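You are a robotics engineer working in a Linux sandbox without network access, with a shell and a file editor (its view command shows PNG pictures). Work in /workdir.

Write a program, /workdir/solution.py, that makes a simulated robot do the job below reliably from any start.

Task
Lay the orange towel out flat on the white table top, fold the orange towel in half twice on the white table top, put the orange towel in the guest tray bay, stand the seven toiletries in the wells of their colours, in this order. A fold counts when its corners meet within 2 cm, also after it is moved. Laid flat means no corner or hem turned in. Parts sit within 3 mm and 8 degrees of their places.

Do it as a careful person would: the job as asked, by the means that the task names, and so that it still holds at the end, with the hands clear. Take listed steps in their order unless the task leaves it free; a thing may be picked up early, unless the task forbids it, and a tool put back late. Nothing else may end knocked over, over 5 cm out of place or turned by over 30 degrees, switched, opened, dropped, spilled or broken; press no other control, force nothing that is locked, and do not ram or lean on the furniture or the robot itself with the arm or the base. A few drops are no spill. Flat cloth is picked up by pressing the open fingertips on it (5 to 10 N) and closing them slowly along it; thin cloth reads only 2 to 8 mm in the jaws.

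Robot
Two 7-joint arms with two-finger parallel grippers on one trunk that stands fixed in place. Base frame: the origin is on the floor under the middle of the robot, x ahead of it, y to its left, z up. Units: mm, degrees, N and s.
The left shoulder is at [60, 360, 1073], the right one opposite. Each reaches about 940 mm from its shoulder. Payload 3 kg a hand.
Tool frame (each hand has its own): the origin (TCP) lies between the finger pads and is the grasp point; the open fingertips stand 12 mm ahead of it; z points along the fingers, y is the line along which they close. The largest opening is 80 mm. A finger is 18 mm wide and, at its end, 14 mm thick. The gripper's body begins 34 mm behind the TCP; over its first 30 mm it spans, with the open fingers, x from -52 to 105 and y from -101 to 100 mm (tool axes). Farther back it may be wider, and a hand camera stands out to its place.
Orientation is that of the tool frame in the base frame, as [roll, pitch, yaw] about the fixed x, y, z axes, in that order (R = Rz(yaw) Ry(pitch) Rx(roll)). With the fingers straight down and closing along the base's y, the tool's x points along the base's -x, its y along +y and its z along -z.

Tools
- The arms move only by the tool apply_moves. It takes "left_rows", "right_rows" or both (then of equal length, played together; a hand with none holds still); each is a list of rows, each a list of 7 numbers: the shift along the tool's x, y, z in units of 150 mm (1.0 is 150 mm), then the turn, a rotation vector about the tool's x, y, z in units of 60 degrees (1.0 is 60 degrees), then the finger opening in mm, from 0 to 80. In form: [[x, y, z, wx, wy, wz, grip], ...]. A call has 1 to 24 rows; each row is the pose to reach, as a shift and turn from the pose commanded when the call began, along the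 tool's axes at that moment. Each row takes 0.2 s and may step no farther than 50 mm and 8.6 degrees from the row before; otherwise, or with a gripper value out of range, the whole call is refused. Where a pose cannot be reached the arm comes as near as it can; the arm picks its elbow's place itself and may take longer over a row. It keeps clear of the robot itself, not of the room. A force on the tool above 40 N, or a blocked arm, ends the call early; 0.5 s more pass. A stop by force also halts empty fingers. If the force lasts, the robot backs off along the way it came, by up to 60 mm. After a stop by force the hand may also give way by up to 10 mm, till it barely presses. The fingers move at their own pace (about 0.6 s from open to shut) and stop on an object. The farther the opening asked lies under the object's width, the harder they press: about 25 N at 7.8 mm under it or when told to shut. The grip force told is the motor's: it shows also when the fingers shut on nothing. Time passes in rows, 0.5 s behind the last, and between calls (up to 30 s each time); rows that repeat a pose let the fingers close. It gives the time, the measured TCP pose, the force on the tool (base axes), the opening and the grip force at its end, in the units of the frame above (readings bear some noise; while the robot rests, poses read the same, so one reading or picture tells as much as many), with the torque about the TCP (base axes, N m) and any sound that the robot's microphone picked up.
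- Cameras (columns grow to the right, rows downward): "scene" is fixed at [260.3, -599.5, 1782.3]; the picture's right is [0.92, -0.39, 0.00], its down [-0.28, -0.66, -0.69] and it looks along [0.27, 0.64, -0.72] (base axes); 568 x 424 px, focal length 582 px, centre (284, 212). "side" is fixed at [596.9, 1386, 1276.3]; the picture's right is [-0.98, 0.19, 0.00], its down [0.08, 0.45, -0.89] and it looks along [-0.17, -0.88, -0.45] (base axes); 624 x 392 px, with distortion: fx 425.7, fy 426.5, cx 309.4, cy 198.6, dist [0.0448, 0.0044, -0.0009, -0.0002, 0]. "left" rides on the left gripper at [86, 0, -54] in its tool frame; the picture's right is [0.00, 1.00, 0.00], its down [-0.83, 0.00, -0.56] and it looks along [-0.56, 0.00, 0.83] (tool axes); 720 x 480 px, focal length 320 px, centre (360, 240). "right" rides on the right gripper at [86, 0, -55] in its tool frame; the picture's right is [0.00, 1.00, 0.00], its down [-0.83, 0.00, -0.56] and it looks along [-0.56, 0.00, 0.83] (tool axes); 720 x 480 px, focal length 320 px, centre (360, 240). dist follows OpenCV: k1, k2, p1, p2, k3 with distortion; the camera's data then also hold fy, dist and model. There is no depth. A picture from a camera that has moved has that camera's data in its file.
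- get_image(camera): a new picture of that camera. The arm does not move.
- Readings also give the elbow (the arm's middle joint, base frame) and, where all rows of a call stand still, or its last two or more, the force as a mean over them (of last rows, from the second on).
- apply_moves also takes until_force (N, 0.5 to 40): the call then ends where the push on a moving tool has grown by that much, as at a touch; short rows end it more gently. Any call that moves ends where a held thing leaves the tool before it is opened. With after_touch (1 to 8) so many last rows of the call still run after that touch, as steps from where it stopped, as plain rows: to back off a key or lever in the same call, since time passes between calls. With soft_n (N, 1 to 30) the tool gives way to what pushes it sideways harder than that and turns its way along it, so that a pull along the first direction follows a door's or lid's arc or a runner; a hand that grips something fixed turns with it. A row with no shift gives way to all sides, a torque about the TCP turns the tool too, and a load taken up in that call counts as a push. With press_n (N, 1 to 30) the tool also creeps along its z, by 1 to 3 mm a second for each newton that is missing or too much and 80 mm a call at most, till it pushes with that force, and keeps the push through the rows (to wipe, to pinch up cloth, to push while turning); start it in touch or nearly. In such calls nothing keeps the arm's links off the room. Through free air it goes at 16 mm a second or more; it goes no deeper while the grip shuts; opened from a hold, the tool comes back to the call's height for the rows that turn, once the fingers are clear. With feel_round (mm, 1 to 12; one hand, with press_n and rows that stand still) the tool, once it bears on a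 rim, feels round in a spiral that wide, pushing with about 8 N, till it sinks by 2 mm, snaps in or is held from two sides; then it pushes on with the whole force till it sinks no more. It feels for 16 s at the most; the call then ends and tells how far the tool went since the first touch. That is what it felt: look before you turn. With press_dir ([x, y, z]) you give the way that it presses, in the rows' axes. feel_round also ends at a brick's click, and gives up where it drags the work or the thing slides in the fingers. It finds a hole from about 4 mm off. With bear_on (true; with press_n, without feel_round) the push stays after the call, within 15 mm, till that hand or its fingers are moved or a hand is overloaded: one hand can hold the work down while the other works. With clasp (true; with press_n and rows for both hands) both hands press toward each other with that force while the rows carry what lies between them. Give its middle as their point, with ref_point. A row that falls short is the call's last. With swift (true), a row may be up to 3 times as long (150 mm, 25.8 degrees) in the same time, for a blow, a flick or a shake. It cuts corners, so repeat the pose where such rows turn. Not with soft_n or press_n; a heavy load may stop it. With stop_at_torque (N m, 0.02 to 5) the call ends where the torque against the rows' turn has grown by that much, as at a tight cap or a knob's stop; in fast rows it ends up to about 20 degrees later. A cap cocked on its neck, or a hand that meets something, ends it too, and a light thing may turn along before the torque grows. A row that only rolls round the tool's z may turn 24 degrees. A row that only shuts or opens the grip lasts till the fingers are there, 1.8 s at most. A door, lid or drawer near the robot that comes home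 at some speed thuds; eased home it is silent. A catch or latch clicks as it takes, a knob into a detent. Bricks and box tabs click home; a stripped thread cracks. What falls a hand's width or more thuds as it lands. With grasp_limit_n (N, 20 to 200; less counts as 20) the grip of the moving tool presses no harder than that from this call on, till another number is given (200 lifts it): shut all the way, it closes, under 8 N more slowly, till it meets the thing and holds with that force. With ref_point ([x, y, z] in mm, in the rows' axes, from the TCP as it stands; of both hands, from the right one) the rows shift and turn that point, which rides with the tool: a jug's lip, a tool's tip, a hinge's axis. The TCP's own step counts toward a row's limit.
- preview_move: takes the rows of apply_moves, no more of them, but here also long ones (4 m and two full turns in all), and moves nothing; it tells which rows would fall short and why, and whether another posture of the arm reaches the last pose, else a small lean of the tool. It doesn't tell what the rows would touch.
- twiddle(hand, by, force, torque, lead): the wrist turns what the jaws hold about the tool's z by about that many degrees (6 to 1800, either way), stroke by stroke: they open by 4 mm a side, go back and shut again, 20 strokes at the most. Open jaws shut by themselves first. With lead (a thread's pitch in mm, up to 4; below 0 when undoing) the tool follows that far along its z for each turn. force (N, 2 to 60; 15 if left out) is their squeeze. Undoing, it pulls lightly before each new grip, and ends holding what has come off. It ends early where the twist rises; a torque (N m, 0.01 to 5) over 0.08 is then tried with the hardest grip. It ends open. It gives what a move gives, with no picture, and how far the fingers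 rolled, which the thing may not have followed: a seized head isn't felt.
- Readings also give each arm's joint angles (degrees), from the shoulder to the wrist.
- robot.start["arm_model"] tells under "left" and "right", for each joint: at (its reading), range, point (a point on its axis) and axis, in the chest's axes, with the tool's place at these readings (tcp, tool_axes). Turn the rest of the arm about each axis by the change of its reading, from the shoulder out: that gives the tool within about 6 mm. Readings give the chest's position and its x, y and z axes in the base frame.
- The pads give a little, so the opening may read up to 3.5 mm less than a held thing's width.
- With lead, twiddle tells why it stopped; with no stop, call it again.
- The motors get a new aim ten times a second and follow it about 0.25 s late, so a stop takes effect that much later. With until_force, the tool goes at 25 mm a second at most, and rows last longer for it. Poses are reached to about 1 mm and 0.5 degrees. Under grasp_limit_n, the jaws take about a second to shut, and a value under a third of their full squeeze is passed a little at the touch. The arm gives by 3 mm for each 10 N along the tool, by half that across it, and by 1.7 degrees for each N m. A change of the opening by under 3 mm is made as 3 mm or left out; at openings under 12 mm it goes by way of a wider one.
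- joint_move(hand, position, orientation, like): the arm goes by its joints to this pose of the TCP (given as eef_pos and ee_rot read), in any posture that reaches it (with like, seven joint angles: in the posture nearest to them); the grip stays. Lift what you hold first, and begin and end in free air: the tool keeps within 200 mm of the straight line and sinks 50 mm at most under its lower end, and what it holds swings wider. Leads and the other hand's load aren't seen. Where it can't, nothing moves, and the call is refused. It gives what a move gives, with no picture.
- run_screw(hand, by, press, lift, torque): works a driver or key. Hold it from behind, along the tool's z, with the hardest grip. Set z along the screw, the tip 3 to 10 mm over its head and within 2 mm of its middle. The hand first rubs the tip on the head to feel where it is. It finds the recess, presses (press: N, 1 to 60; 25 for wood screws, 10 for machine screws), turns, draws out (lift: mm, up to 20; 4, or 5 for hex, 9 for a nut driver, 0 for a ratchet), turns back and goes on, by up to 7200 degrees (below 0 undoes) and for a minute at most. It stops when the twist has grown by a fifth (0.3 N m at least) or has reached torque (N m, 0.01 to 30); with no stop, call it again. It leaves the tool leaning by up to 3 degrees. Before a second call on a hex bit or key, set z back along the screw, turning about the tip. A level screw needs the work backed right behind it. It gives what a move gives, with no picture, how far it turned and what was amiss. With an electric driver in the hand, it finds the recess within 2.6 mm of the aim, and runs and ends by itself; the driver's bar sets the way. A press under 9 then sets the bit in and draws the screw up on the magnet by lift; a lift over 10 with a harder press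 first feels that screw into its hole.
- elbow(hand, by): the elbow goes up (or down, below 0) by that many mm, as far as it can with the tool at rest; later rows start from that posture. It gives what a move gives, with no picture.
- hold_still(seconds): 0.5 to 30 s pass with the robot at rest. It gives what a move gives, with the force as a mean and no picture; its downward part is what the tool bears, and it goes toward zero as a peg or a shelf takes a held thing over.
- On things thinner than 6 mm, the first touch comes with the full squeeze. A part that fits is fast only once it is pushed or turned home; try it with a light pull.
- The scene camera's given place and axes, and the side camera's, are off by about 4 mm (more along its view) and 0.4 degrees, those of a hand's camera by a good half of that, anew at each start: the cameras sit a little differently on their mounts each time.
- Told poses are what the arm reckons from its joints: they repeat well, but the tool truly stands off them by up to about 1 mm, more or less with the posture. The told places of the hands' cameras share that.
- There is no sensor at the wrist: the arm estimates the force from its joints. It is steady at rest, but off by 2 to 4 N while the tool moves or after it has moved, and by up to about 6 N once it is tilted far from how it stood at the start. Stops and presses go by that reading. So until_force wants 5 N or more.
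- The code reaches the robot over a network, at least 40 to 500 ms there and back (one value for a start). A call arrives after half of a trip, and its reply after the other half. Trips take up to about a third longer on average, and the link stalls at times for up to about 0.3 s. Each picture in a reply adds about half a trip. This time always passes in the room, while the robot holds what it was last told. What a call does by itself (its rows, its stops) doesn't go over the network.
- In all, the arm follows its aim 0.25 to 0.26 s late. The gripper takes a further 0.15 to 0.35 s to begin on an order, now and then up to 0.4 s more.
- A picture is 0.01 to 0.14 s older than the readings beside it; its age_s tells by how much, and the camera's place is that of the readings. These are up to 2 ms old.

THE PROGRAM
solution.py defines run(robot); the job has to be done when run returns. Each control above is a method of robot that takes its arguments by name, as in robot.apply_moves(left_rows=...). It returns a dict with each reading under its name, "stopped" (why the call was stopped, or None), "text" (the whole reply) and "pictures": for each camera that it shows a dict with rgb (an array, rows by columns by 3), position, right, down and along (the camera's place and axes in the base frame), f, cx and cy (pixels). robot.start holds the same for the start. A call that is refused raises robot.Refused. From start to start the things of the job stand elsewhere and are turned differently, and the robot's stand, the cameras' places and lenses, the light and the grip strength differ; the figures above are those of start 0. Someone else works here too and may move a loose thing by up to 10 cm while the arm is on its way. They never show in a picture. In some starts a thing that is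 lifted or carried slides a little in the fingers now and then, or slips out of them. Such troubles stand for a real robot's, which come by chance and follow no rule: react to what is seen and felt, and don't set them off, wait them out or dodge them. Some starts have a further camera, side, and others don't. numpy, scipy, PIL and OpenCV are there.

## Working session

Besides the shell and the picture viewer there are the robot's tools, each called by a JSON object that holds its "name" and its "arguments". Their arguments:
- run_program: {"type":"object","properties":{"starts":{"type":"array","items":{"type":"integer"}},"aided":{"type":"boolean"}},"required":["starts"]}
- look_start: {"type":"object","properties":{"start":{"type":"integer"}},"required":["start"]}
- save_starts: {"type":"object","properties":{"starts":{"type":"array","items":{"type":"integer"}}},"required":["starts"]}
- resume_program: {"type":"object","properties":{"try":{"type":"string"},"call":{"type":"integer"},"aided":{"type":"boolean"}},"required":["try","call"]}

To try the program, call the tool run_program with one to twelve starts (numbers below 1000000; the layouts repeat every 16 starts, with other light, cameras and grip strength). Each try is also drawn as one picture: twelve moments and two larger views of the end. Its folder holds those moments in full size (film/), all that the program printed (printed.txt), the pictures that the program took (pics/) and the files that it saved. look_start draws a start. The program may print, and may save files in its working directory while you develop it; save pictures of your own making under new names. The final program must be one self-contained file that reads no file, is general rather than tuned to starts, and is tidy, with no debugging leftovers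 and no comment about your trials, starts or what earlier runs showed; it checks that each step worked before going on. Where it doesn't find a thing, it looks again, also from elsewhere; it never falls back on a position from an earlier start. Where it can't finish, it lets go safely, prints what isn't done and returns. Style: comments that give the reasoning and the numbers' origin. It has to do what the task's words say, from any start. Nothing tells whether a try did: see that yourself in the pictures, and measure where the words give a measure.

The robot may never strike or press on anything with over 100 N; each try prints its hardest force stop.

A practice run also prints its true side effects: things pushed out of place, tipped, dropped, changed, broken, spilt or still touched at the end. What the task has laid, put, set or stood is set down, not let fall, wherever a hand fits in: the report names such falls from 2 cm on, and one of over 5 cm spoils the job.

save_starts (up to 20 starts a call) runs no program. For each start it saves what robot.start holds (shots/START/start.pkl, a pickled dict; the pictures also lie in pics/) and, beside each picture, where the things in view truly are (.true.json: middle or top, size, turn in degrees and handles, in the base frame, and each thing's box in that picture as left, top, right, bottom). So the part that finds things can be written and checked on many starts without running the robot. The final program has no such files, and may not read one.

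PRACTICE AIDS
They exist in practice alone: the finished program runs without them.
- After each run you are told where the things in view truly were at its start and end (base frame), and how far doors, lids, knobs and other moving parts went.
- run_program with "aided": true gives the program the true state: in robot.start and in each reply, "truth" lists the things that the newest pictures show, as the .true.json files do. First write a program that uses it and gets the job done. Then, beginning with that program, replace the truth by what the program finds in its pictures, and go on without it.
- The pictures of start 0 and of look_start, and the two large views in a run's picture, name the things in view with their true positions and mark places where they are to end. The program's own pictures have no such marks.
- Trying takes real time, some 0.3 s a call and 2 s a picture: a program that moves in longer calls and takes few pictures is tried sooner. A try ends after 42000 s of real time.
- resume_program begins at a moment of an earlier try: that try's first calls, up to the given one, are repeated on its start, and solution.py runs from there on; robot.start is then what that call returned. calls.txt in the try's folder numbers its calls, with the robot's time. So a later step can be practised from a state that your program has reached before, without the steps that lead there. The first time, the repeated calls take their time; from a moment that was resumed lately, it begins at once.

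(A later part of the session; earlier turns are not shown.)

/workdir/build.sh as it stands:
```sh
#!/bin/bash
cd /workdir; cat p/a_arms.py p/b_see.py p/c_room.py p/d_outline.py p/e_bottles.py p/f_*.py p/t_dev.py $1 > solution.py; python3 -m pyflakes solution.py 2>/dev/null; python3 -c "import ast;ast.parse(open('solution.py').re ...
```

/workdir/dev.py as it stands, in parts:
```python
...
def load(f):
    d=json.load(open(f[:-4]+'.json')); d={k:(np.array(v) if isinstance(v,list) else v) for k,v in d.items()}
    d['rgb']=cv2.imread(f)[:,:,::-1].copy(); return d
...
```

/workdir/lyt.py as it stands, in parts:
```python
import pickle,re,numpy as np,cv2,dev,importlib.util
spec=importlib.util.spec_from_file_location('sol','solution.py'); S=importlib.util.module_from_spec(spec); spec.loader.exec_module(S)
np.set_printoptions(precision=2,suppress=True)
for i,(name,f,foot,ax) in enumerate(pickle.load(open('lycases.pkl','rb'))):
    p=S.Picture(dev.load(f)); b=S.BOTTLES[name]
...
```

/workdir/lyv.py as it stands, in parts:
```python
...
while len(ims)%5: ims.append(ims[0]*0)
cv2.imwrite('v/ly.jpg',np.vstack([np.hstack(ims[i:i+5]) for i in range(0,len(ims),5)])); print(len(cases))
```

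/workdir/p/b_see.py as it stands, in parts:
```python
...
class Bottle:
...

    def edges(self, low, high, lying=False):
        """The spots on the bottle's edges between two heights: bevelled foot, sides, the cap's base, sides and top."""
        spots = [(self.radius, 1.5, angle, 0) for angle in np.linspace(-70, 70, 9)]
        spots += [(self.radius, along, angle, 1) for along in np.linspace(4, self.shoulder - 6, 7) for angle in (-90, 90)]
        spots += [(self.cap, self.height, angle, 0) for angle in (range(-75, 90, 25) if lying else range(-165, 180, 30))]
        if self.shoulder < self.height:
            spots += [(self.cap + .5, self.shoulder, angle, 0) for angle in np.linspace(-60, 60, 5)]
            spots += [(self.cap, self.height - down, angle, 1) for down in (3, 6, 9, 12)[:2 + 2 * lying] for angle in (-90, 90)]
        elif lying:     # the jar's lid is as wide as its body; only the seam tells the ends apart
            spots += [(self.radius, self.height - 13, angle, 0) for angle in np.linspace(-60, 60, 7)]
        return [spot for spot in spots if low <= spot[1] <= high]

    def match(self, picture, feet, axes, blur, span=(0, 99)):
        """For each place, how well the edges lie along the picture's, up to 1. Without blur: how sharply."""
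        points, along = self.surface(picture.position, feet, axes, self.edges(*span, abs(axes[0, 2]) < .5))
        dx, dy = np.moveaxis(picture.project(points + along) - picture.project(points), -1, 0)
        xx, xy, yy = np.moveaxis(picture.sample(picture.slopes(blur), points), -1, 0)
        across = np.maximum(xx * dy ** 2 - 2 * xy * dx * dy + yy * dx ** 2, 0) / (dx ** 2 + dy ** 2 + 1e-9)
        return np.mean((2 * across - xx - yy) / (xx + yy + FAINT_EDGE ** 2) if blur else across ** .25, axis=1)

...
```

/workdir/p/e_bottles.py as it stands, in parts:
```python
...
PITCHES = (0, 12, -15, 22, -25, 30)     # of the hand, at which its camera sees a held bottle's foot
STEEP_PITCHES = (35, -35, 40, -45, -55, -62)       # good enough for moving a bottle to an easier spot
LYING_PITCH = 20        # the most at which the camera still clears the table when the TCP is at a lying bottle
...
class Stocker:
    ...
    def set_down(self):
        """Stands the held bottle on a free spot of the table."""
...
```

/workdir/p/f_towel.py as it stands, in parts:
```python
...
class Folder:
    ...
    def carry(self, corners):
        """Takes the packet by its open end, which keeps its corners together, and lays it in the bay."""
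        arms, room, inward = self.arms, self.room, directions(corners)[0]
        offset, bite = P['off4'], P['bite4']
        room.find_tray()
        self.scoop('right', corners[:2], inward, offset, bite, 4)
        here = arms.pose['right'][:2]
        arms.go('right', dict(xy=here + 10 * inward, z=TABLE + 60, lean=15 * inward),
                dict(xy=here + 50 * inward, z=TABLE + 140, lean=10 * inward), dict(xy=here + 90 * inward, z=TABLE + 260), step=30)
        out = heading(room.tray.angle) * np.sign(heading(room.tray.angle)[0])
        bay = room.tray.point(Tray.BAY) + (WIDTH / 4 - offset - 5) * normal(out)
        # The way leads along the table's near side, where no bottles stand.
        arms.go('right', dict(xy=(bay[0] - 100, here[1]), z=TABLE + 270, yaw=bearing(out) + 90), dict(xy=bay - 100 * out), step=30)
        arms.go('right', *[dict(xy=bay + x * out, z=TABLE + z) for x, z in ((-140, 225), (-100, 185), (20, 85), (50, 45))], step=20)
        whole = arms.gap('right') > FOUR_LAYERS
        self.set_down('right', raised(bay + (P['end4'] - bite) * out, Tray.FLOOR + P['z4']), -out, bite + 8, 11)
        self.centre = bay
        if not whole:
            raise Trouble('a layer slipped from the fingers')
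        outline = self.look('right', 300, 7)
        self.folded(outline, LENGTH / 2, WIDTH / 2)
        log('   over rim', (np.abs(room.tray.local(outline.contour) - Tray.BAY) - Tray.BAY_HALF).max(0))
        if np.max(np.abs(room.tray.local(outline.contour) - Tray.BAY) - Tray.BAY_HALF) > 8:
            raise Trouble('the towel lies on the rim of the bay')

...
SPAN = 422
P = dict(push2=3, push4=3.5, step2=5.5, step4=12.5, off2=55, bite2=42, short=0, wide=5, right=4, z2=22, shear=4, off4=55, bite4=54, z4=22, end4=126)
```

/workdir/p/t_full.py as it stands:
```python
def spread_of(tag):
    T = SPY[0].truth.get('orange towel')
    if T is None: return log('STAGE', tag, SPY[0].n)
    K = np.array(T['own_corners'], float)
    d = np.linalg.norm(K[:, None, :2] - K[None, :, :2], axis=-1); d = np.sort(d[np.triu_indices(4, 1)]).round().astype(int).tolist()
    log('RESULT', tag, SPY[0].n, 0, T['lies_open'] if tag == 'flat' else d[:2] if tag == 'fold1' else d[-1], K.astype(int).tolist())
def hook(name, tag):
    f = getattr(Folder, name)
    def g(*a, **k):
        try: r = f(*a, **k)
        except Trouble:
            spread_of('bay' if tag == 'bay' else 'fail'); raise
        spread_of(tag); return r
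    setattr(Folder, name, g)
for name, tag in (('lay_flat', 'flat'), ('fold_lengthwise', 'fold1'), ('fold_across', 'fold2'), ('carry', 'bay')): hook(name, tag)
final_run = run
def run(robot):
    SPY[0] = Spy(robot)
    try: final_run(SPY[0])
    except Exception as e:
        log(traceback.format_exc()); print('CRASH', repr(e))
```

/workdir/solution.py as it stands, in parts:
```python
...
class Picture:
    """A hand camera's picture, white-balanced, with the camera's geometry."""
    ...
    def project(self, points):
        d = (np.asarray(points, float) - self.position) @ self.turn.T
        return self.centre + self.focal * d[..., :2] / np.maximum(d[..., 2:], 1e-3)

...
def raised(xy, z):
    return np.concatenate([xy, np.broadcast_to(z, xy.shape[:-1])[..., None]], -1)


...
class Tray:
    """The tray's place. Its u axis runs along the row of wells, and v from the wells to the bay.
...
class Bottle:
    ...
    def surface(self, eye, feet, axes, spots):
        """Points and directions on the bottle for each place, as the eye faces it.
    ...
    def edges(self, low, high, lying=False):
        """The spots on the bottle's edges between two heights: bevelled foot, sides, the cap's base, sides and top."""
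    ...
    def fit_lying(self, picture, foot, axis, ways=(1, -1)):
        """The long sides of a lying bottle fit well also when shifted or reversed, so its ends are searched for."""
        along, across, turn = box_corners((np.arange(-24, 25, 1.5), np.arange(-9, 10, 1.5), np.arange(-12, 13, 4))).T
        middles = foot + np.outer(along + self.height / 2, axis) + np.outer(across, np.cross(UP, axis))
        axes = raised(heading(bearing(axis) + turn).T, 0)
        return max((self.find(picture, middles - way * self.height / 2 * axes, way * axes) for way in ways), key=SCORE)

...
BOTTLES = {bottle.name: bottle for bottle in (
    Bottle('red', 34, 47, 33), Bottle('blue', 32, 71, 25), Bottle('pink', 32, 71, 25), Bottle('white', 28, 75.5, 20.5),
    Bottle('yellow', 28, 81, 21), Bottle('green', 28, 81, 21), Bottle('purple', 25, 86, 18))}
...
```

```bash
cd /workdir; cat > lyd.py <<'EOF'
import pickle,re,numpy as np,cv2,dev,importlib.util
spec=importlib.util.spec_from_file_location('sol','solution.py'); S=importlib.util.module_from_spec(spec); spec.loader.exec_module(S)
C=pickle.load(open('lycases.pkl','rb')); ims=[]
for i,w in ((9,-1),(7,-1),(1,1),(6,1)):
    name,f,foot,ax=C[i]; p=S.Picture(dev.load(f)); b=S.BOTTLES[name]
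    foot,ax,sc=b.fit_lying(p,foot,ax,(w,))
    pts=p.project(b.surface(p.position,foot[None],ax[None],b.edges(0,99,True))[0][0]); c=pts.mean(0).astype(int)
    im=cv2.resize(cv2.imread(f)[c[1]-50:c[1]+50,c[0]-65:c[0]+65],None,fx=5,fy=5,interpolation=cv2.INTER_CUBIC)
    for q in (pts-c+[65.5,50.5])*5: cv2.circle(im,tuple(q.astype(int).tolist()),2,(0,255,255),-1)
    ims.append(im)
cv2.imwrite('v/ly.jpg',np.vstack([np.hstack(ims[:2]),np.hstack(ims[2:])]))
EOF
python3 lyd.py
```

```text
(no output)
```

View /workdir/v/ly.jpg

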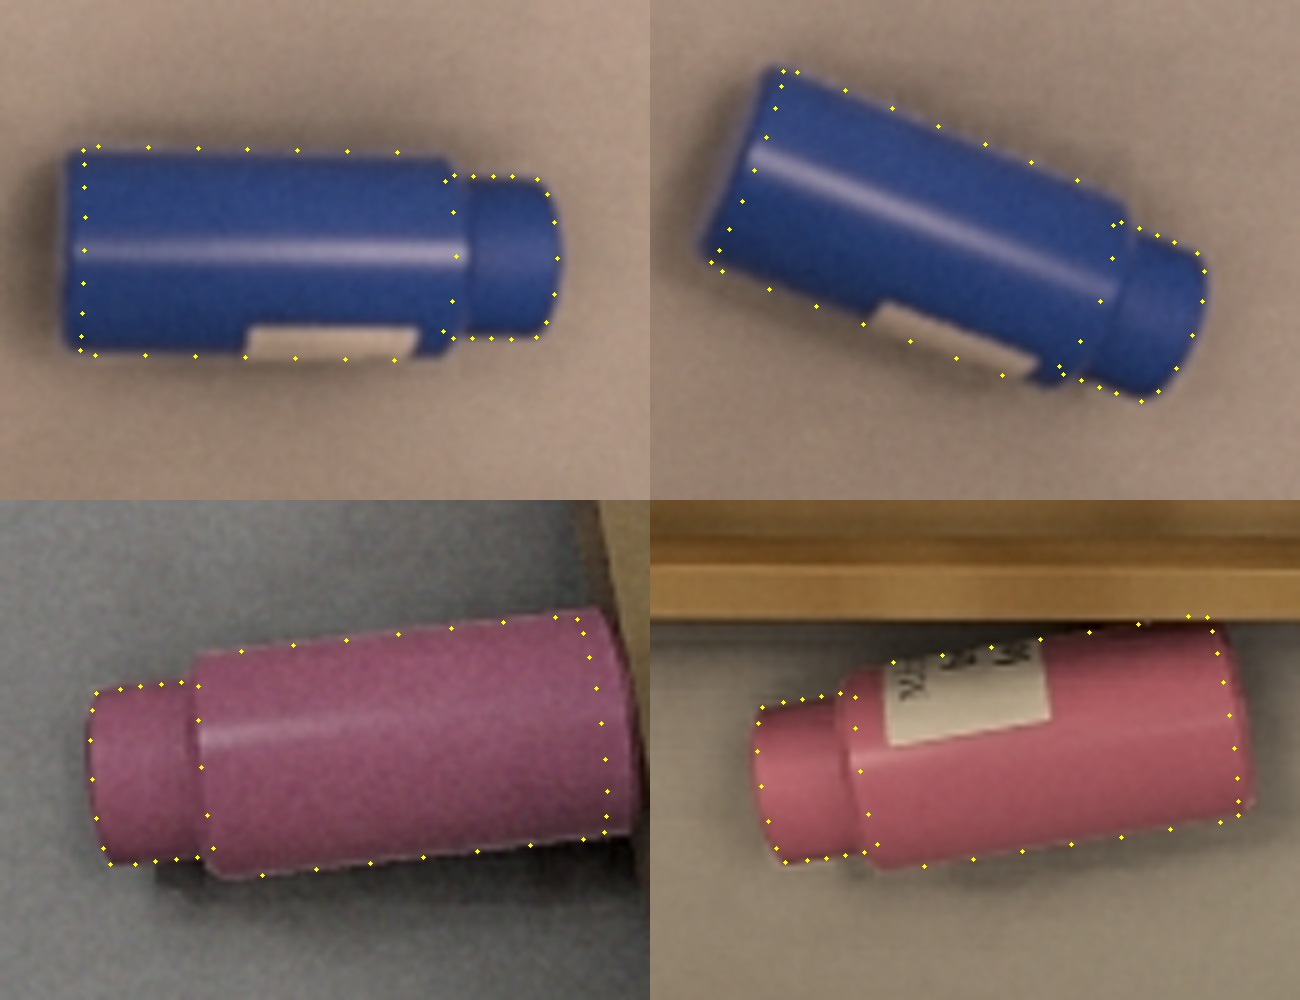

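```bash
cd /workdir; python3 - <<'EOF'
s=open('p/b_see.py').read()
old=s[s.index("    def edges(self, low, high, lying=False):"):s.index("    def match(self, picture, feet, axes, blur")]
new='''    def edges(self, low, high, lying=False):
        """The spots on the bottle's edges between two heights: bevelled foot, sides, the cap's base, sides and top.

        Seen from the side, as when it lies, the bevels at both ends add to the bottle's length.
        """
        foot, base, top = np.array([1.5, self.shoulder, self.height]) + lying * np.array([-1, 2, 2.5])
        spots = [(self.radius, foot, angle, 0) for angle in np.linspace(-70, 70, 9)]
        spots += [(self.radius, along, angle, 1) for along in np.linspace(4, base - 6, 7) for angle in (-90, 90)]
        spots += [(self.cap, top, angle, 0) for angle in (range(-75, 90, 25) if lying else range(-165, 180, 30))]
        if self.shoulder < self.height:
            spots += [(self.cap + .5, base, angle, 0) for angle in np.linspace(-60, 60, 5)]
            spots += [(self.cap, top - down, angle, 1) for down in (3, 6, 9, 12)[:2 + 2 * lying] for angle in (-90, 90)]
        elif lying:     # the jar's lid is as wide as its body; only the seam tells the ends apart
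            spots += [(self.radius, self.height - 12, angle, 0) for angle in np.linspace(-60, 60, 7)]
        return [spot for spot in spots if low <= spot[1] <= high]

'''
s=s.replace(old,new)
open('p/b_see.py','w').write(s)
EOF
./build.sh p/t_full.py; python3 lyt.py | sed 's/array//g; s/np.float64//g'
```

```text
0 red [(([ 375., -521.,  757.]), ([-0.91,  0.42,  0.  ]), (0.62)), (([ 342., -504.,  757.]), ([ 0.86, -0.5 , -0.  ]), (0.6))]
1 pink [(([ 566., -438.,  756.]), ([ 0.11, -0.99,  0.  ]), (0.84)), (([ 574., -511.,  756.]), ([-0.12,  0.99,  0.  ]), (0.62))]
2 pink [(([ 568., -442.,  756.]), ([ 0.11, -0.99,  0.  ]), (0.89)), (([ 576., -503.,  756.]), ([-0.15,  0.99, -0.  ]), (0.61))]
3 red [(([ 368., -392.,  763.]), ([-0.21,  0.98,  0.  ]), (0.8)), (([ 358., -342.,  763.]), ([ 0.2 , -0.98, -0.  ]), (0.56))]
4 red [(([ 369., -391.,  763.]), ([-0.19,  0.98,  0.  ]), (0.85)), (([ 360., -342.,  763.]), ([ 0.2 , -0.98,  0.  ]), (0.66))]
5 purple [(([ 346., -309.,  778.]), ([ 0.74, -0.67,  0.  ]), (0.88)), (([ 406., -373.,  778.]), ([-0.66,  0.75,  0.  ]), (0.58))]
6 pink [(([ 774., -294.,  756.]), ([ 0.17, -0.99,  0.  ]), (0.72)), (([ 783., -366.,  756.]), ([-0.1 ,  0.99, -0.  ]), (0.58))]
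7 blue [(([727., -45., 756.]), ([-0.44, -0.9 ,  0.  ]), (0.54)), (([ 698., -111.,  756.]), ([0.36, 0.93, 0.  ]), (0.71))]
8 blue [(([725., -44., 756.]), ([-0.32, -0.95,  0.  ]), (0.55)), (([ 699., -113.,  756.]), ([0.35, 0.94, 0.  ]), (0.7))]
9 blue [(([734., -18., 756.]), ([-0.04, -1.  ,  0.  ]), (0.63)), (([729., -91., 756.]), ([0.02, 1.  , 0.  ]), (0.75))]
10 blue [(([733., -16., 756.]), ([-0., -1.,  0.]), (0.49)), (([732., -92., 756.]), ([ 0.01,  1.  , -0.  ]), (0.77))]
```

```bash
cd /workdir; python3 - <<'EOF'
s=open('p/f_towel.py').read()
s=s.replace("for x, z in ((-140, 225), (-100, 185), (20, 85), (50, 45))], step=20)","for x, z in ((-140, 225), (-100, 185), (20, 95), (42, 75))], step=20)")
s=s.replace("""        self.set_down('right', raised(bay + (P['end4'] - bite) * out, Tray.FLOOR + P['z4']), -out, bite + 8, 11)
""","""        # The corners hang some 25 under the fingers; touching the floor before the hems have unrolled would curl them.
        self.set_down('right', raised(bay + P['end4'] * out, Tray.FLOOR + P['z4']), -out, bite + 8, 0)
""")
s=s.replace("short=0, wide=5, right=4, z2=22, shear=4, off4=55, bite4=54, z4=22, end4=126","short=0, wide=8, right=11, z2=22, shear=3, off4=55, bite4=54, z4=58, end4=56")
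open('p/f_towel.py','w').write(s)
s=open('p/e_bottles.py').read()
s=s.replace("-55, -62)  ","-55, -62, -70)")
open('p/e_bottles.py','w').write(s)
EOF
./build.sh p/t_full.py; grep -n "^P = \|^STEEP" solution.py
```

```text
947:STEEP_PITCHES = (35, -35, 40, -45, -55, -62, -70)     # good enough for moving a bottle to an easier spot
1836:P = dict(push2=3, push4=3.5, step2=5.5, step4=12.5, off2=55, bite2=42, short=0, wide=8, right=11, z2=22, shear=3, off4=55, bite4=54, z4=58, end4=56)
```

{"name": "run_program", "arguments": {"starts": [84,85,89,92,94,95,80,83], "aided": true}}

```text
start 84: the program ran to its end; ended at 732 s after 289 calls; force stops 0; side effects: none; picture: runs/052_start84/film.png
truly, at the start (base frame, mm): orange towel middle [546.0, 115.0, 761.0], its own corners [[492.0, 69.0, 743.0], [594.0, 17.0, 743.0], [601.0, 267.0, 744.0], [427.0, 85.0, 743.0]], 27% lying open; white table top top [615.0, -10.0, 740.0], turned -90.0 degrees; guest tray bay top [490.0, -268.0, 746.0], turned -90.0 degrees; green shampoo miniature middle [695.0, -14.0, 782.0], turned -179.0 degrees; yellow conditioner miniature middle [671.0, -111.0, 782.0], turned 55.0 degrees; blue shower gel miniature middle [787.0, -310.0, 777.0], turned 160.0 degrees; pink body lotion miniature middle [589.0, -523.0, 777.0], turned 6.0 degrees; purple bath foam miniature middle [720.0, 46.0, 785.0], turned 2.0 degrees; white hand wash miniature middle [787.0, 59.0, 779.0], turned -153.0 degrees; red face cream pot middle [775.0, -203.0, 765.0], turned -80.0 degrees; bamboo guest tray middle [490.0, -300.0, 753.0], turned -90.0 degrees; hand towel middle [882.0, -56.0, 965.0], its own corners [[887.0, -196.0, 828.0], [894.0, 85.0, 835.0], [874.0, 77.0, 853.0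], [874.0, -194.0, 859.0]], 8% lying open
truly, at the end (base frame, mm): orange towel middle [483.0, -269.0, 760.0], its own corners [[606.0, -215.0, 754.0], [608.0, -217.0, 749.0], [603.0, -209.0, 772.0], [609.0, -212.0, 760.0]], 26% lying open; white table top top [615.0, -10.0, 740.0], turned -90.0 degrees; guest tray bay top [490.0, -268.0, 746.0], turned -90.0 degrees; green shampoo miniature middle [626.0, -417.0, 788.0], turned 161.0 degrees; yellow conditioner miniature middle [581.0, -418.0, 788.0], turned 15.0 degrees; blue shower gel miniature middle [536.0, -418.0, 783.0], turned 160.0 degrees; pink body lotion miniature middle [490.0, -417.0, 783.0], turned 6.0 degrees; purple bath foam miniature middle [444.0, -417.0, 790.0], turned 92.0 degrees; white hand wash miniature middle [400.0, -417.0, 785.0], turned -3.0 degrees; red face cream pot middle [355.0, -418.0, 771.0], turned 50.0 degrees; folded pyjama top middle [537.0, 743.0, 771.0], turned -89.0 degrees; folded pyjama top middle [540.0, 748.0, 750.0], turned -91.0 degrees

start 85: the program ran to its end; ended at 1095 s after 553 calls; force stops 0; side effects: gt bath foam on the floor; picture: runs/052_start85/film.png
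truly, at the start (base frame, mm): orange towel middle [497.0, 103.0, 764.0], its own corners [[428.0, 78.0, 743.0], [514.0, -4.0, 743.0], [567.0, 233.0, 743.0], [391.0, 96.0, 743.0]], 24% lying open; white table top top [565.0, 40.0, 740.0], turned -90.0 degrees; guest tray bay top [440.0, -218.0, 746.0], turned -90.0 degrees; green shampoo miniature middle [753.0, -338.0, 782.0], turned -30.0 degrees; yellow conditioner miniature middle [803.0, -104.0, 782.0], turned -153.0 degrees; blue shower gel miniature middle [732.0, 40.0, 777.0], turned 66.0 degrees; pink body lotion miniature middle [702.0, -223.0, 777.0], turned -153.0 degrees; purple bath foam miniature middle [773.0, -182.0, 785.0], turned -51.0 degrees; white hand wash miniature middle [596.0, -59.0, 779.0], turned -47.0 degrees; red face cream pot middle [818.0, -257.0, 765.0], turned 159.0 degrees; bamboo guest tray middle [440.0, -250.0, 753.0], turned -90.0 degrees; hand towel middle [832.0, -6.0, 965.0], its own corners [[837.0, -146.0, 828.0], [844.0, 135.0, 835.0], [824.0, 127.0, 853.0], [824.0, -144.0, 859.0]], 8% lying open
truly, at the end (base frame, mm): orange towel middle [436.0, -216.0, 760.0], its own corners [[565.0, -168.0, 753.0], [558.0, -183.0, 749.0], [559.0, -164.0, 768.0], [567.0, -165.0, 763.0]], 26% lying open; white table top top [565.0, 40.0, 740.0], turned -90.0 degrees; guest tray bay top [440.0, -218.0, 746.0], turned -90.0 degrees; green shampoo miniature middle [575.0, -368.0, 788.0], turned 0.0 degrees; yellow conditioner miniature middle [803.0, -104.0, 782.0], turned -153.0 degrees; blue shower gel miniature middle [485.0, -368.0, 783.0], turned 106.0 degrees; pink body lotion miniature middle [441.0, -368.0, 783.0], turned -162.0 degrees; purple bath foam miniature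 middle [183.0, -1389.0, 13.0], turned -20.0 degrees; white hand wash miniature middle [350.0, -367.0, 785.0], turned -47.0 degrees; red face cream pot middle [425.0, 365.0, 757.0], turned -74.0 degrees; folded pyjama top middle [487.0, 793.0, 771.0], turned -89.0 degrees; folded pyjama top middle [490.0, 798.0, 750.0], turned -91.0 degrees
Not done: not every toiletry stands in its well.

start 89: the program ran to its end; ended at 624 s after 253 calls; force stops 0; side effects: none; picture: runs/052_start89/film.png
truly, at the start (base frame, mm): orange towel middle [511.0, 182.0, 760.0], its own corners [[444.0, 150.0, 743.0], [528.0, 68.0, 743.0], [594.0, 318.0, 744.0], [397.0, 205.0, 769.0]], 28% lying open; white table top top [615.0, -10.0, 740.0], turned -90.0 degrees; guest tray bay top [490.0, -268.0, 746.0], turned -90.0 degrees; green shampoo miniature middle [718.0, -147.0, 782.0], turned 12.0 degrees; yellow conditioner miniature middle [623.0, -101.0, 782.0], turned 28.0 degrees; blue shower gel miniature middle [706.0, -87.0, 777.0], turned 73.0 degrees; pink body lotion miniature middle [783.0, -282.0, 777.0], turned -8.0 degrees; purple bath foam miniature middle [753.0, -488.0, 785.0], turned 145.0 degrees; white hand wash miniature middle [695.0, -252.0, 779.0], turned -70.0 degrees; red face cream pot middle [791.0, -223.0, 765.0], turned 129.0 degrees; bamboo guest tray middle [490.0, -300.0, 753.0], turned -90.0 degrees; hand towel middle [882.0, -56.0, 965.0], its own corners [[887.0, -196.0, 828.0], [894.0, 84.0, 835.0], [874.0, 76.0, 853.0], [874.0, -194.0, 859.0]], 8% lying open
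truly, at the end (base frame, mm): orange towel middle [485.0, -269.0, 759.0], its own corners [[609.0, -214.0, 755.0], [608.0, -215.0, 749.0], [604.0, -211.0, 771.0], [611.0, -211.0, 763.0]], 26% lying open; white table top top [615.0, -10.0, 740.0], turned -90.0 degrees; guest tray bay top [490.0, -268.0, 746.0], turned -90.0 degrees; green shampoo miniature middle [625.0, -418.0, 788.0], turned 82.0 degrees; yellow conditioner miniature middle [580.0, -418.0, 788.0], turned 27.0 degrees; blue shower gel miniature middle [535.0, -417.0, 783.0], turned 113.0 degrees; pink body lotion miniature middle [490.0, -417.0, 783.0], turned -88.0 degrees; purple bath foam miniature middle [445.0, -418.0, 790.0], turned 60.0 degrees; white hand wash miniature middle [400.0, -418.0, 785.0], turned -120.0 degrees; red face cream pot middle [356.0, -418.0, 771.0], turned -111.0 degrees; folded pyjama top middle [537.0, 743.0, 771.0], turned -89.0 degrees; folded pyjama top middle [540.0, 747.0, 750.0], turned -91.0 degrees

start 92: the program ran to its end; ended at 533 s after 237 calls; force stops 0; side effects: none; picture: runs/052_start92/film.png
truly, at the start (base frame, mm): orange towel middle [539.0, 74.0, 762.0], its own corners [[493.0, 35.0, 743.0], [581.0, -29.0, 745.0], [590.0, 216.0, 744.0], [442.0, 21.0, 763.0]], 25% lying open; white table top top [665.0, -60.0, 740.0], turned -90.0 degrees; guest tray bay top [540.0, -318.0, 746.0], turned -90.0 degrees; green shampoo miniature middle [673.0, -573.0, 782.0], turned 14.0 degrees; yellow conditioner miniature middle [757.0, -154.0, 782.0], turned 55.0 degrees; blue shower gel miniature middle [686.0, -147.0, 777.0], turned -107.0 degrees; pink body lotion miniature middle [743.0, -497.0, 777.0], turned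 142.0 degrees; purple bath foam miniature middle [905.0, -315.0, 785.0], turned 106.0 degrees; white hand wash miniature middle [944.0, -400.0, 779.0], turned -50.0 degrees; red face cream pot middle [790.0, -253.0, 765.0], turned -125.0 degrees; bamboo guest tray middle [540.0, -350.0, 753.0], turned -90.0 degrees; hand towel middle [932.0, -106.0, 965.0], its own corners [[937.0, -246.0, 828.0], [944.0, 34.0, 835.0], [924.0, 26.0, 853.0], [924.0, -244.0, 859.0]], 8% lying open
truly, at the end (base frame, mm): orange towel middle [542.0, -320.0, 760.0], its own corners [[672.0, -286.0, 754.0], [673.0, -290.0, 749.0], [665.0, -271.0, 769.0], [668.0, -274.0, 760.0]], 26% lying open; white table top top [665.0, -60.0, 740.0], turned -90.0 degrees; guest tray bay top [540.0, -318.0, 746.0], turned -90.0 degrees; green shampoo miniature middle [675.0, -468.0, 788.0], turned 64.0 degrees; yellow conditioner miniature middle [629.0, -468.0, 788.0], turned 55.0 degrees; blue shower gel miniature middle [586.0, -468.0, 783.0], turned -67.0 degrees; pink body lotion miniature middle [540.0, -468.0, 783.0], turned 142.0 degrees; purple bath foam miniature middle [495.0, -468.0, 790.0], turned 117.0 degrees; white hand wash miniature middle [450.0, -468.0, 785.0], turned 50.0 degrees; red face cream pot middle [405.0, -467.0, 771.0], turned -104.0 degrees; folded pyjama top middle [587.0, 693.0, 771.0], turned -89.0 degrees; folded pyjama top middle [590.0, 697.0, 750.0], turned -91.0 degrees

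start 94: the program ran to its end; ended at 546 s after 250 calls; force stops 0; side effects: none; picture: runs/052_start94/film.png
truly, at the start (base frame, mm): orange towel middle [461.0, 125.0, 762.0], its own corners [[398.0, 102.0, 743.0], [449.0, 6.0, 746.0], [574.0, 245.0, 744.0], [373.0, 146.0, 753.0]], 26% lying open; white table top top [565.0, -10.0, 740.0], turned -90.0 degrees; guest tray bay top [440.0, -268.0, 746.0], turned -90.0 degrees; green shampoo miniature middle [760.0, -65.0, 782.0], turned 88.0 degrees; yellow conditioner miniature middle [741.0, -126.0, 782.0], turned 91.0 degrees; blue shower gel miniature middle [643.0, -217.0, 777.0], turned 144.0 degrees; pink body lotion miniature middle [821.0, -288.0, 777.0], turned 35.0 degrees; purple bath foam miniature middle [754.0, -478.0, 785.0], turned 65.0 degrees; white hand wash miniature middle [697.0, -398.0, 779.0], turned -58.0 degrees; red face cream pot middle [679.0, -484.0, 765.0], turned 37.0 degrees; hand towel middle [832.0, -56.0, 965.0], its own corners [[837.0, -196.0, 828.0], [844.0, 85.0, 835.0], [824.0, 77.0, 853.0], [824.0, -194.0, 859.0]], 8% lying open; bamboo guest tray middle [440.0, -300.0, 753.0], turned -90.0 degrees
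truly, at the end (base frame, mm): orange towel middle [441.0, -270.0, 759.0], its own corners [[565.0, -214.0, 755.0], [564.0, -215.0, 749.0], [556.0, -209.0, 772.0], [567.0, -209.0, 760.0]], 26% lying open; white table top top [565.0, -10.0, 740.0], turned -90.0 degrees; guest tray bay top [440.0, -268.0, 746.0], turned -90.0 degrees; green shampoo miniature middle [576.0, -419.0, 788.0], turned -133.0 degrees; yellow conditioner miniature middle [530.0, -418.0, 788.0], turned 29.0 degrees; blue shower gel miniature middle [485.0, -417.0, 783.0], turned 154.0 degrees; pink body lotion miniature middle [439.0, -418.0, 783.0], turned 57.0 degrees; purple bath foam miniature middle [396.0, -418.0, 790.0], turned -156.0 degrees; white hand wash miniature middle [350.0, -418.0, 785.0], turned -148.0 degrees; red face cream pot middle [306.0, -419.0, 771.0], turned 167.0 degrees; folded pyjama top middle [487.0, 743.0, 771.0], turned -89.0 degrees; folded pyjama top middle [490.0, 748.0, 750.0], turned -91.0 degrees

start 95: the program ran to its end; ended at 637 s after 293 calls; force stops 0; side effects: none; picture: runs/052_start95/film.png
truly, at the start (base frame, mm): orange towel middle [579.0, 184.0, 762.0], its own corners [[517.0, 164.0, 743.0], [573.0, 72.0, 743.0], [686.0, 300.0, 744.0], [466.0, 198.0, 757.0]], 27% lying open; white table top top [615.0, 90.0, 740.0], turned -90.0 degrees; guest tray bay top [490.0, -168.0, 746.0], turned -90.0 degrees; green shampoo miniature middle [721.0, 182.0, 782.0], turned -132.0 degrees; yellow conditioner miniature middle [785.0, -152.0, 782.0], turned -107.0 degrees; blue shower gel miniature middle [856.0, -142.0, 777.0], turned -179.0 degrees; pink body lotion miniature middle [710.0, -226.0, 777.0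], turned 49.0 degrees; purple bath foam miniature middle [829.0, -368.0, 785.0], turned -43.0 degrees; white hand wash miniature middle [773.0, 50.0, 779.0], turned 143.0 degrees; red face cream pot middle [699.0, 54.0, 765.0], turned 82.0 degrees; bamboo guest tray middle [490.0, -200.0, 753.0], turned -90.0 degrees; hand towel middle [882.0, 44.0, 965.0], its own corners [[887.0, -96.0, 828.0], [894.0, 184.0, 835.0], [874.0, 176.0, 853.0], [874.0, -94.0, 859.0]], 8% lying open
truly, at the end (base frame, mm): orange towel middle [488.0, -175.0, 760.0], its own corners [[612.0, -134.0, 754.0], [617.0, -138.0, 749.0], [608.0, -112.0, 770.0], [620.0, -124.0, 757.0]], 26% lying open; white table top top [615.0, 90.0, 740.0], turned -90.0 degrees; guest tray bay top [490.0, -168.0, 746.0], turned -90.0 degrees; green shampoo miniature middle [625.0, -318.0, 788.0], turned 7.0 degrees; yellow conditioner miniature middle [580.0, -318.0, 788.0], turned -107.0 degrees; blue shower gel miniature middle [534.0, -317.0, 783.0], turned 110.0 degrees; pink body lotion miniature middle [491.0, -318.0, 783.0], turned 46.0 degrees; purple bath foam miniature middle [446.0, -318.0, 790.0], turned -83.0 degrees; white hand wash miniature middle [400.0, -317.0, 785.0], turned 103.0 degrees; red face cream pot middle [355.0, -317.0, 771.0], turned -128.0 degrees; folded pyjama top middle [537.0, 843.0, 771.0], turned -89.0 degrees; folded pyjama top middle [540.0, 847.0, 750.0], turned -91.0 degrees

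start 80: the program ran to its end; ended at 935 s after 414 calls; force stops 0; side effects: none; picture: runs/052_start80/film.png
truly, at the start (base frame, mm): orange towel middle [484.0, 465.0, 763.0], its own corners [[431.0, 429.0, 743.0], [515.0, 356.0, 743.0], [553.0, 605.0, 744.0], [407.0, 439.0, 764.0]], 25% lying open; white table top top [565.0, 340.0, 740.0], turned -90.0 degrees; guest tray bay top [440.0, 82.0, 746.0], turned -90.0 degrees; green shampoo miniature middle [745.0, 290.0, 782.0], turned -40.0 degrees; yellow conditioner miniature middle [667.0, 104.0, 782.0], turned -113.0 degrees; blue shower gel miniature middle [776.0, 357.0, 777.0], turned -121.0 degrees; pink body lotion miniature middle [739.0, -56.0, 777.0], turned 66.0 degrees; purple bath foam miniature middle [757.0, 182.0, 785.0], turned 69.0 degrees; white hand wash miniature middle [750.0, 7.0, 779.0], turned 64.0 degrees; red face cream pot middle [652.0, -20.0, 765.0], turned -83.0 degrees; hand towel middle [832.0, 294.0, 965.0], its own corners [[837.0, 154.0, 828.0], [844.0, 434.0, 835.0], [824.0, 426.0, 853.0], [824.0, 156.0, 859.0]], 8% lying open
truly, at the end (base frame, mm): orange towel middle [435.0, 81.0, 760.0], its own corners [[563.0, 128.0, 755.0], [561.0, 124.0, 749.0], [557.0, 139.0, 772.0], [561.0, 134.0, 761.0]], 26% lying open; white table top top [565.0, 340.0, 740.0], turned -90.0 degrees; guest tray bay top [440.0, 82.0, 746.0], turned -90.0 degrees; green shampoo miniature middle [576.0, -68.0, 788.0], turned 120.0 degrees; yellow conditioner miniature middle [530.0, -68.0, 788.0], turned -114.0 degrees; blue shower gel miniature middle [484.0, -69.0, 783.0], turned -80.0 degrees; pink body lotion miniature middle [439.0, -67.0, 783.0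], turned -15.0 degrees; purple bath foam miniature middle [394.0, -67.0, 790.0], turned 108.0 degrees; white hand wash miniature middle [351.0, -67.0, 785.0], turned 67.0 degrees; red face cream pot middle [305.0, -67.0, 771.0], turned -73.0 degrees

start 83: the program ran to its end; ended at 569 s after 259 calls; force stops 0; side effects: none; picture: runs/052_start83/film.png
truly, at the start (base frame, mm): orange towel middle [516.0, 138.0, 760.0], its own corners [[472.0, 92.0, 743.0], [566.0, 33.0, 743.0], [570.0, 287.0, 744.0], [370.0, 145.0, 743.0]], 28% lying open; white table top top [665.0, -60.0, 740.0], turned -90.0 degrees; guest tray bay top [540.0, -318.0, 746.0], turned -90.0 degrees; green shampoo miniature middle [726.0, -159.0, 782.0], turned -86.0 degrees; yellow conditioner miniature middle [851.0, -419.0, 782.0], turned 165.0 degrees; blue shower gel miniature middle [804.0, -509.0, 777.0], turned 176.0 degrees; pink body lotion miniature middle [779.0, -266.0, 777.0], turned 24.0 degrees; purple bath foam miniature middle [597.0, -134.0, 785.0], turned -25.0 degrees; white hand wash miniature middle [806.0, 4.0, 779.0], turned 126.0 degrees; red face cream pot middle [760.0, -107.0, 765.0], turned -13.0 degrees
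truly, at the end (base frame, mm): orange towel middle [545.0, -320.0, 760.0], its own corners [[670.0, -273.0, 754.0], [671.0, -279.0, 749.0], [666.0, -260.0, 769.0], [673.0, -264.0, 760.0]], 26% lying open; white table top top [665.0, -60.0, 740.0], turned -90.0 degrees; guest tray bay top [540.0, -318.0, 746.0], turned -90.0 degrees; green shampoo miniature middle [675.0, -468.0, 788.0], turned -97.0 degrees; yellow conditioner miniature middle [631.0, -468.0, 788.0], turned -155.0 degrees; blue shower gel miniature middle [585.0, -468.0, 783.0], turned 127.0 degrees; pink body lotion miniature middle [541.0, -468.0, 783.0], turned 33.0 degrees; purple bath foam miniature middle [495.0, -467.0, 790.0], turned 14.0 degrees; white hand wash miniature middle [451.0, -469.0, 785.0], turned 86.0 degrees; red face cream pot middle [406.0, -467.0, 771.0], turned -18.0 degrees; folded pyjama top middle [587.0, 693.0, 771.0], turned -89.0 degrees; folded pyjama top middle [590.0, 698.0, 750.0], turned -91.0 degrees
```

```bash
cd /workdir; python3 st.py 052 | cut -c1-400; grep -n "choice\|TROUBLE\|RESULT bay" runs/052_start85/log.txt | cut -c1-140 | head -50
```

```text
052/80 flat@102 f1@124 R(+5 +3) L(+0 -10) | fold2@140 (+6 -3)(+11 -3)(+11 -8) =14 | bay@155 (+4 +1)(+10 +0)(+15 -4) =16 gap 12.2 19.2
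      / a bottle slipped in the fingers / a bottle slipped in the fingers / a bottle slipped in the fingers / the white bottle is not where it was
052/83 flat@92 f1@110 R(+4 +2) L(+3 -9) | fold2@129 (+7 -2)(+13 +0)(+13 -8) =15 | bay@144 (+6 -1)(+15 +2)(+19 -5) =20 gap 12.6 11.2
      / the fingers missed the towel / no clear way to grasp the yellow bottle
052/84 flat@101 f1@119 R(-3 +2) L(+3 -10) | fold2@138 (+3 -2)(+7 +1)(+6 -8) =10 | bay@154 (+2 -1)(+5 +2)(+8 -4) =9 gap 14.7 12.3
      / the fingers missed the towel
052/85 flat@101 f1@120 R(+8 -1) L(+5 -8) | fold2@136 (+9 +0)(+14 +1)(+12 -8) =14 | bay@151 (+15 +7)(+18 +9)(+19 +1) =20 gap 14.8 11.8
      / no clear way to grasp the yellow bottle / the green bottle is not where it was / the purple bottle is not where it was / no clear way to grasp the red bottle / the arm fell short of its aim / the arm fell short of its aim / the arm fell short of its aim / the arm fell short of its aim / the arm fell short of its aim / the arm fell short of its aim / the arm fell short of its aim / the arm 
052/89 flat@76 f1@94 R(+3 +6) L(+5 -11) | fold2@110 (+6 -6)(+10 -6)(+6 -11) =13 | bay@126 (+1 +1)(+4 +3)(+4 -4) =7 gap 13.9 0.0
      / a bottle slipped in the fingers
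052/92 flat@52 f1@70 R(+2 +6) L(+3 -14) | fold2@86 (+6 -6)(+16 -8)(+14 -12) =18 | bay@101 (+4 -1)(+16 -5)(+19 -8) =21 gap 13.6 12.5
052/94 flat@81 f1@99 R(+4 -2) L(+6 -11) | fold2@118 (+6 +2)(+9 +5)(+4 -4) =10 | bay@133 (+1 +1)(+6 +3)(+6 -8) =11 gap 12.8 11.0
052/95 flat@77 f1@95 R(-1 +8) L(+1 -13) | fold2@111 (+4 -7)(+12 +0)(+17 -12) =21 | bay@126 (+4 -5)(+14 +3)(+26 -9) =28 gap 13.7 12.5
      / the yellow bottle is not where it was
270:RESULT bay 151 0 20 [[565, -168, 753], [558, -183, 749], [559, -164, 768], [567, -165, 763]]
271:choice ('pink', 'right', 0) []
293:choice ('blue', 'right', 0) []
316:choice ('green', 'right', 12) []
335:choice ('white', 'right', -15) []
358:choice ('purple', 'right', 12) []
516:choice ('yellow', 'right', 22) []
523:TROUBLE no clear way to grasp the yellow bottle
554:choice ('green', 'right', 0) []
557:TROUBLE the green bottle is not where it was
571:choice ('purple', 'right', -15) []
574:TROUBLE the purple bottle is not where it was
606:choice None []
644:choice ('red', 'left', -25) []
649:TROUBLE no clear way to grasp the red bottle
679:choice ('red', 'left', 30) []
691:TROUBLE the arm fell short of its aim
729:choice ('red', 'left', 12) []
739:TROUBLE the arm fell short of its aim
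778:choice ('red', 'left', 22) []
788:TROUBLE the arm fell short of its aim
826:choice ('red', 'left', -15) []
837:TROUBLE the arm fell short of its aim
840:TROUBLE the arm fell short of its aim
843:TROUBLE the arm fell short of its aim
846:TROUBLE the arm fell short of its aim
849:TROUBLE the arm fell short of its aim
852:TROUBLE the arm fell short of its aim
855:TROUBLE the arm fell short of its aim
858:TROUBLE the arm fell short of its aim
861:TROUBLE the arm fell short of its aim
864:TROUBLE the arm fell short of its aim
867:TROUBLE the arm fell short of its aim
870:TROUBLE the arm fell short of its aim
873:TROUBLE the arm fell short of its aim
876:TROUBLE the arm fell short of its aim
879:TROUBLE the arm fell short of its aim
882:TROUBLE the arm fell short of its aim
885:TROUBLE the arm fell short of its aim
```

```bash
cd /workdir; sed -i 's/short=0, wide=8, right=11, z2=22, shear=3/short=-2, wide=2, right=6, z2=22, shear=5/' p/f_towel.py; sed -n '358,420p' runs/052_start85/log.txt | cut -c1-190
```

```text
choice ('purple', 'right', 12) []
[209] apply 3s t=508.1  R [ 763.6 -179.4  859.8] [ 180.   12. -170.] F [ 0.3 -0.8  1.6] gap 79.6 [-13  46  32  93 -37  39  26] 
[210] get_i 1s t=None {'camera': 'right'} 
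[211] apply 1s t=509.4  R [ 763.5 -181.   859.5] [ 180.   12. -170.] F [ 0.2 -0.1  1.2] gap 44.5 [-13  46  32  93 -37  38  26] 
[212] apply 2s t=512.4 {'until_force': 6} R [ 774.5 -181.1  804.2] [ 180.   12. -170.] F [-1.7  0.2  0.3] gap 44.5 [-10  54  28  88 -39  36  26] 
[213] apply 2s t=514.1  R [ 774.5 -181.2  804.2] [ 180.   12. -170.] F [-1.7  0.1  0.2] gap 24.8 [-10  54  28  88 -39  36  26] 
[214] apply 5s t=519.8  R [ 619.  -466.7  837.6] [ 180.   12. -123.] F [-0.6 -0.1 -1.1] gap 24.8 [-67  40  52 124 -37  32 -48] 
     TRUTH purple bath foam miniature [618.0, -468.0, 818.0] 0
[215] apply 5s t=525.2  R [ 393.3 -366.6  865.6] [180.  12. -40.] F [-3.3  1.3 -0.4] gap 24.8 [-109   38   93  158  -46   48 -112] 
     TRUTH purple bath foam miniature [395.0, -368.0, 847.0] 0
[216] apply 1s t=526.0  R [ 393.3 -366.7  865.6] [180.  12. -40.] F [-3.2  1.3 -0.5] gap 24.8 [-109   38   93  158  -46   48 -112] 
[217] get_i 1s t=None {'camera': 'right'} 
   foot [ 1.1 -1.5  0. ] 0.95 well [ 395.6 -368.5] [ 2.1 -1.4] 0.8
[218] apply 2s t=527.9 {'until_force': 5} R [ 395.4 -368.1  844.2] [-180.   12.  -40.] F [-2.   0.8  0.8] gap 24.8 [-103   36   86  158  -48   43 -111] 
     TRUTH purple bath foam miniature [397.0, -369.0, 825.0] 0
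[219] apply 1s t=528.6  R [ 395.4 -368.2  844.2] [-180.   12.  -40.] F [-2.1  0.8  0.7] gap 24.8 [-103   36   86  158  -48   43 -111] 
[220] get_i 1s t=None {'camera': 'right'} 
   foot [ 1. -1.  0.] 0.82 well [ 399.  -374.5] [ 3.4 -6. ] 0.55
[221] apply 1s t=529.9  R [ 398.3 -373.5  844.3] [-180.   12.  -40.] F [-2.3  0.8  0.2] gap 24.8 [-103   36   86  157  -48   44 -112] 
     TRUTH purple bath foam miniature [400.0, -375.0, 825.0] 0
[222] apply 2s t=531.9 {'until_force': 5} R [ 398.8 -373.4  829.3] [-180.   12.  -40.] F [-2.5  0.3  1.5] gap 24.8 [ -99   36   80  157  -50   41 -111] row 7 (right hand): the force on the t
     TRUTH purple bath foam miniature [400.0, -374.0, 811.0] 0
   short 19.1
[223] apply 1s t=532.9  R [ 397.6 -374.2  843.4] [180.  12. -40.] F [-2.1  0.5 -1.9] gap 24.8 [-103   36   85  157  -48   44 -112] 
     TRUTH purple bath foam miniature [399.0, -375.0, 825.0] 1
[224] apply 1s t=533.7 {'until_force': 5} R [ 397.5 -374.3  843.4] [180.  12. -40.] F [-1.9  0.7 -2.1] gap 24.8 [-103   36   85  157  -48   44 -112] 
[225] apply 1s t=534.5  R [ 397.5 -374.3  843.4] [180.  12. -40.] F [-1.9  0.6 -2.1] gap 24.8 [-103   36   85  157  -48   44 -112] 
[226] get_i 1s t=None {'camera': 'right'} 
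   foot [ 1.3 -1.6  0. ] 0.81 well [ 401.5 -382.4] [ 2.5 -7.9] 0.53
[227] apply 1s t=535.8  R [ 400.1 -381.   843.1] [180.  12. -40.] F [-1.7  1.3 -0.9] gap 24.8 [-103   36   85  157  -48   44 -113] 
     TRUTH purple bath foam miniature [401.0, -382.0, 824.0] 1
[228] apply 2s t=537.8 {'until_force': 5} R [ 400.  -380.3  829.3] [180.  12. -40.] F [-2.2 -0.5  2.1] gap 24.8 [ -99   36   80  156  -50   42 -112] row 7 (right hand): the force on the tool
     TRUTH purple bath foam miniature [401.0, -381.0, 811.0] 0
   short 20.0
[229] apply 1s t=538.7  R [ 401.3 -381.   843.1] [-180.   12.  -40.] F [-2.2  0.8 -0.5] gap 24.8 [-103   36   85  157  -49   44 -113] 
     TRUTH purple bath foam miniature [403.0, -382.0, 824.0] 0
[230] apply 1s t=539.6 {'until_force': 5} R [ 401.4 -380.8  843.1] [-180.   12.  -40.] F [-2.2  0.9 -0.5] gap 24.8 [-103   36   85  157  -49   44 -113] 
[231] apply 1s t=540.4  R [ 401.4 -380.8  843.1] [-180.   12.  -40.] F [-2.3  0.8 -0.5] gap 24.8 [-103   36   85  157  -49   44 -113] 
[232] get_i 1s t=None {'camera': 'right'} 
   foot [ 2.  -1.7  0. ] 0.88 well [ 410.2 -394.3] [  8.7 -11.8] 0.57
[233] apply 1s t=541.6  R [ 407.7 -392.   843. ] [-180.   12.  -40.] F [-2.2  1.3 -0.5] gap 24.8 [-103   37   84  155  -49   44 -114] 
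     TRUTH purple bath foam miniature [409.0, -393.0, 824.0] 0
[234] apply 2s t=543.6 {'until_force': 5} R [ 408.5 -392.6  829.3] [-180.   12.  -40.] F [-1.7  0.5  1.7] gap 24.8 [ -99   37   79  155  -50   42 -114] row 7 (right hand): the force on the t
     TRUTH purple bath foam miniature [410.0, -393.0, 811.0] 0
   short 20.0
[235] apply 1s t=544.6  R [ 407.3 -391.7  842.7] [-180.   12.  -40.] F [-2.4 -0.8 -0.5] gap 24.8 [-103   37   84  156  -49   44 -114] 
     TRUTH purple bath foam miniature [408.0, -393.0, 824.0] 0
[236] apply 1s t=545.4 {'until_force': 5} R [ 407.4 -391.5  842.7] [-180.   12.  -40.] F [-2.3 -0.8 -0.5] gap 24.8 [-103   37   84  156  -49   44 -114] 
[237] apply 1s t=546.2  R [ 407.4 -391.5  842.7] [-180.   12.  -40.] F [-2.3 -0.8 -0.4] gap 24.8 [-103   37   84  156  -49   44 -114] 
[238] get_i 1s t=None {'camera': 'right'} 
   foot [ 1.6 -1.8  0. ] 0.88 well [ 409.  -398.1] [-1.2 -3.8] 0.59
[239] apply 1s t=547.5  R [ 409.2 -396.6  843.3] [-180.   12.  -40.] F [-2.2  0.3  0.2] gap 24.8 [-103   37   83  155  -49   45 -115] 
     TRUTH purple bath foam miniature [411.0, -398.0, 824.0] 0
[240] apply 2s t=549.5 {'until_force': 5} R [ 408.9 -396.5  829.1] [-180.   12.  -40.] F [-1.  -1.2  1.8] gap 24.8 [ -99   37   79  155  -50   43 -114] row 7 (right hand): the force on the t
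     TRUTH purple bath foam miniature [410.0, -397.0, 811.0] 0
   short 19.8
[241] apply 1s t=550.5  R [ 408.3 -396.8  842.7] [180.  12. -40.] F [-1.9  0.  -0.7] gap 24.8 [-103   37   83  155  -48   45 -115] 
     TRUTH purple bath foam miniature [410.0, -398.0, 824.0] 1
[242] apply 1s t=551.3 {'until_force': 5} R [ 408.4 -396.6  842.7] [180.  12. -40.] F [-1.9  0.  -0.5] gap 24.8 [-103   37   83  155  -48   45 -115] 
[243] apply 1s t=552.1  R [ 408.4 -396.6  842.7] [180.  12. -40.] F [-1.9 -0.1 -0.5] gap 24.8 [-103   37   83  155  -48   45 -115] 
[244] get_i 1s t=None {'camera': 'right'} 
   foot [ 1.1 -1.7  0. ] 0.9 well [ 412.2 -403.1] [ 3.2 -5. ] 0.5
[245] apply 1s t=553.3  R [ 411.4 -400.3  842.6] [180.  12. -40.] F [-2.8  0.8 -0.4] gap 24.8 [-102   37   83  154  -48   45 -116] 
```

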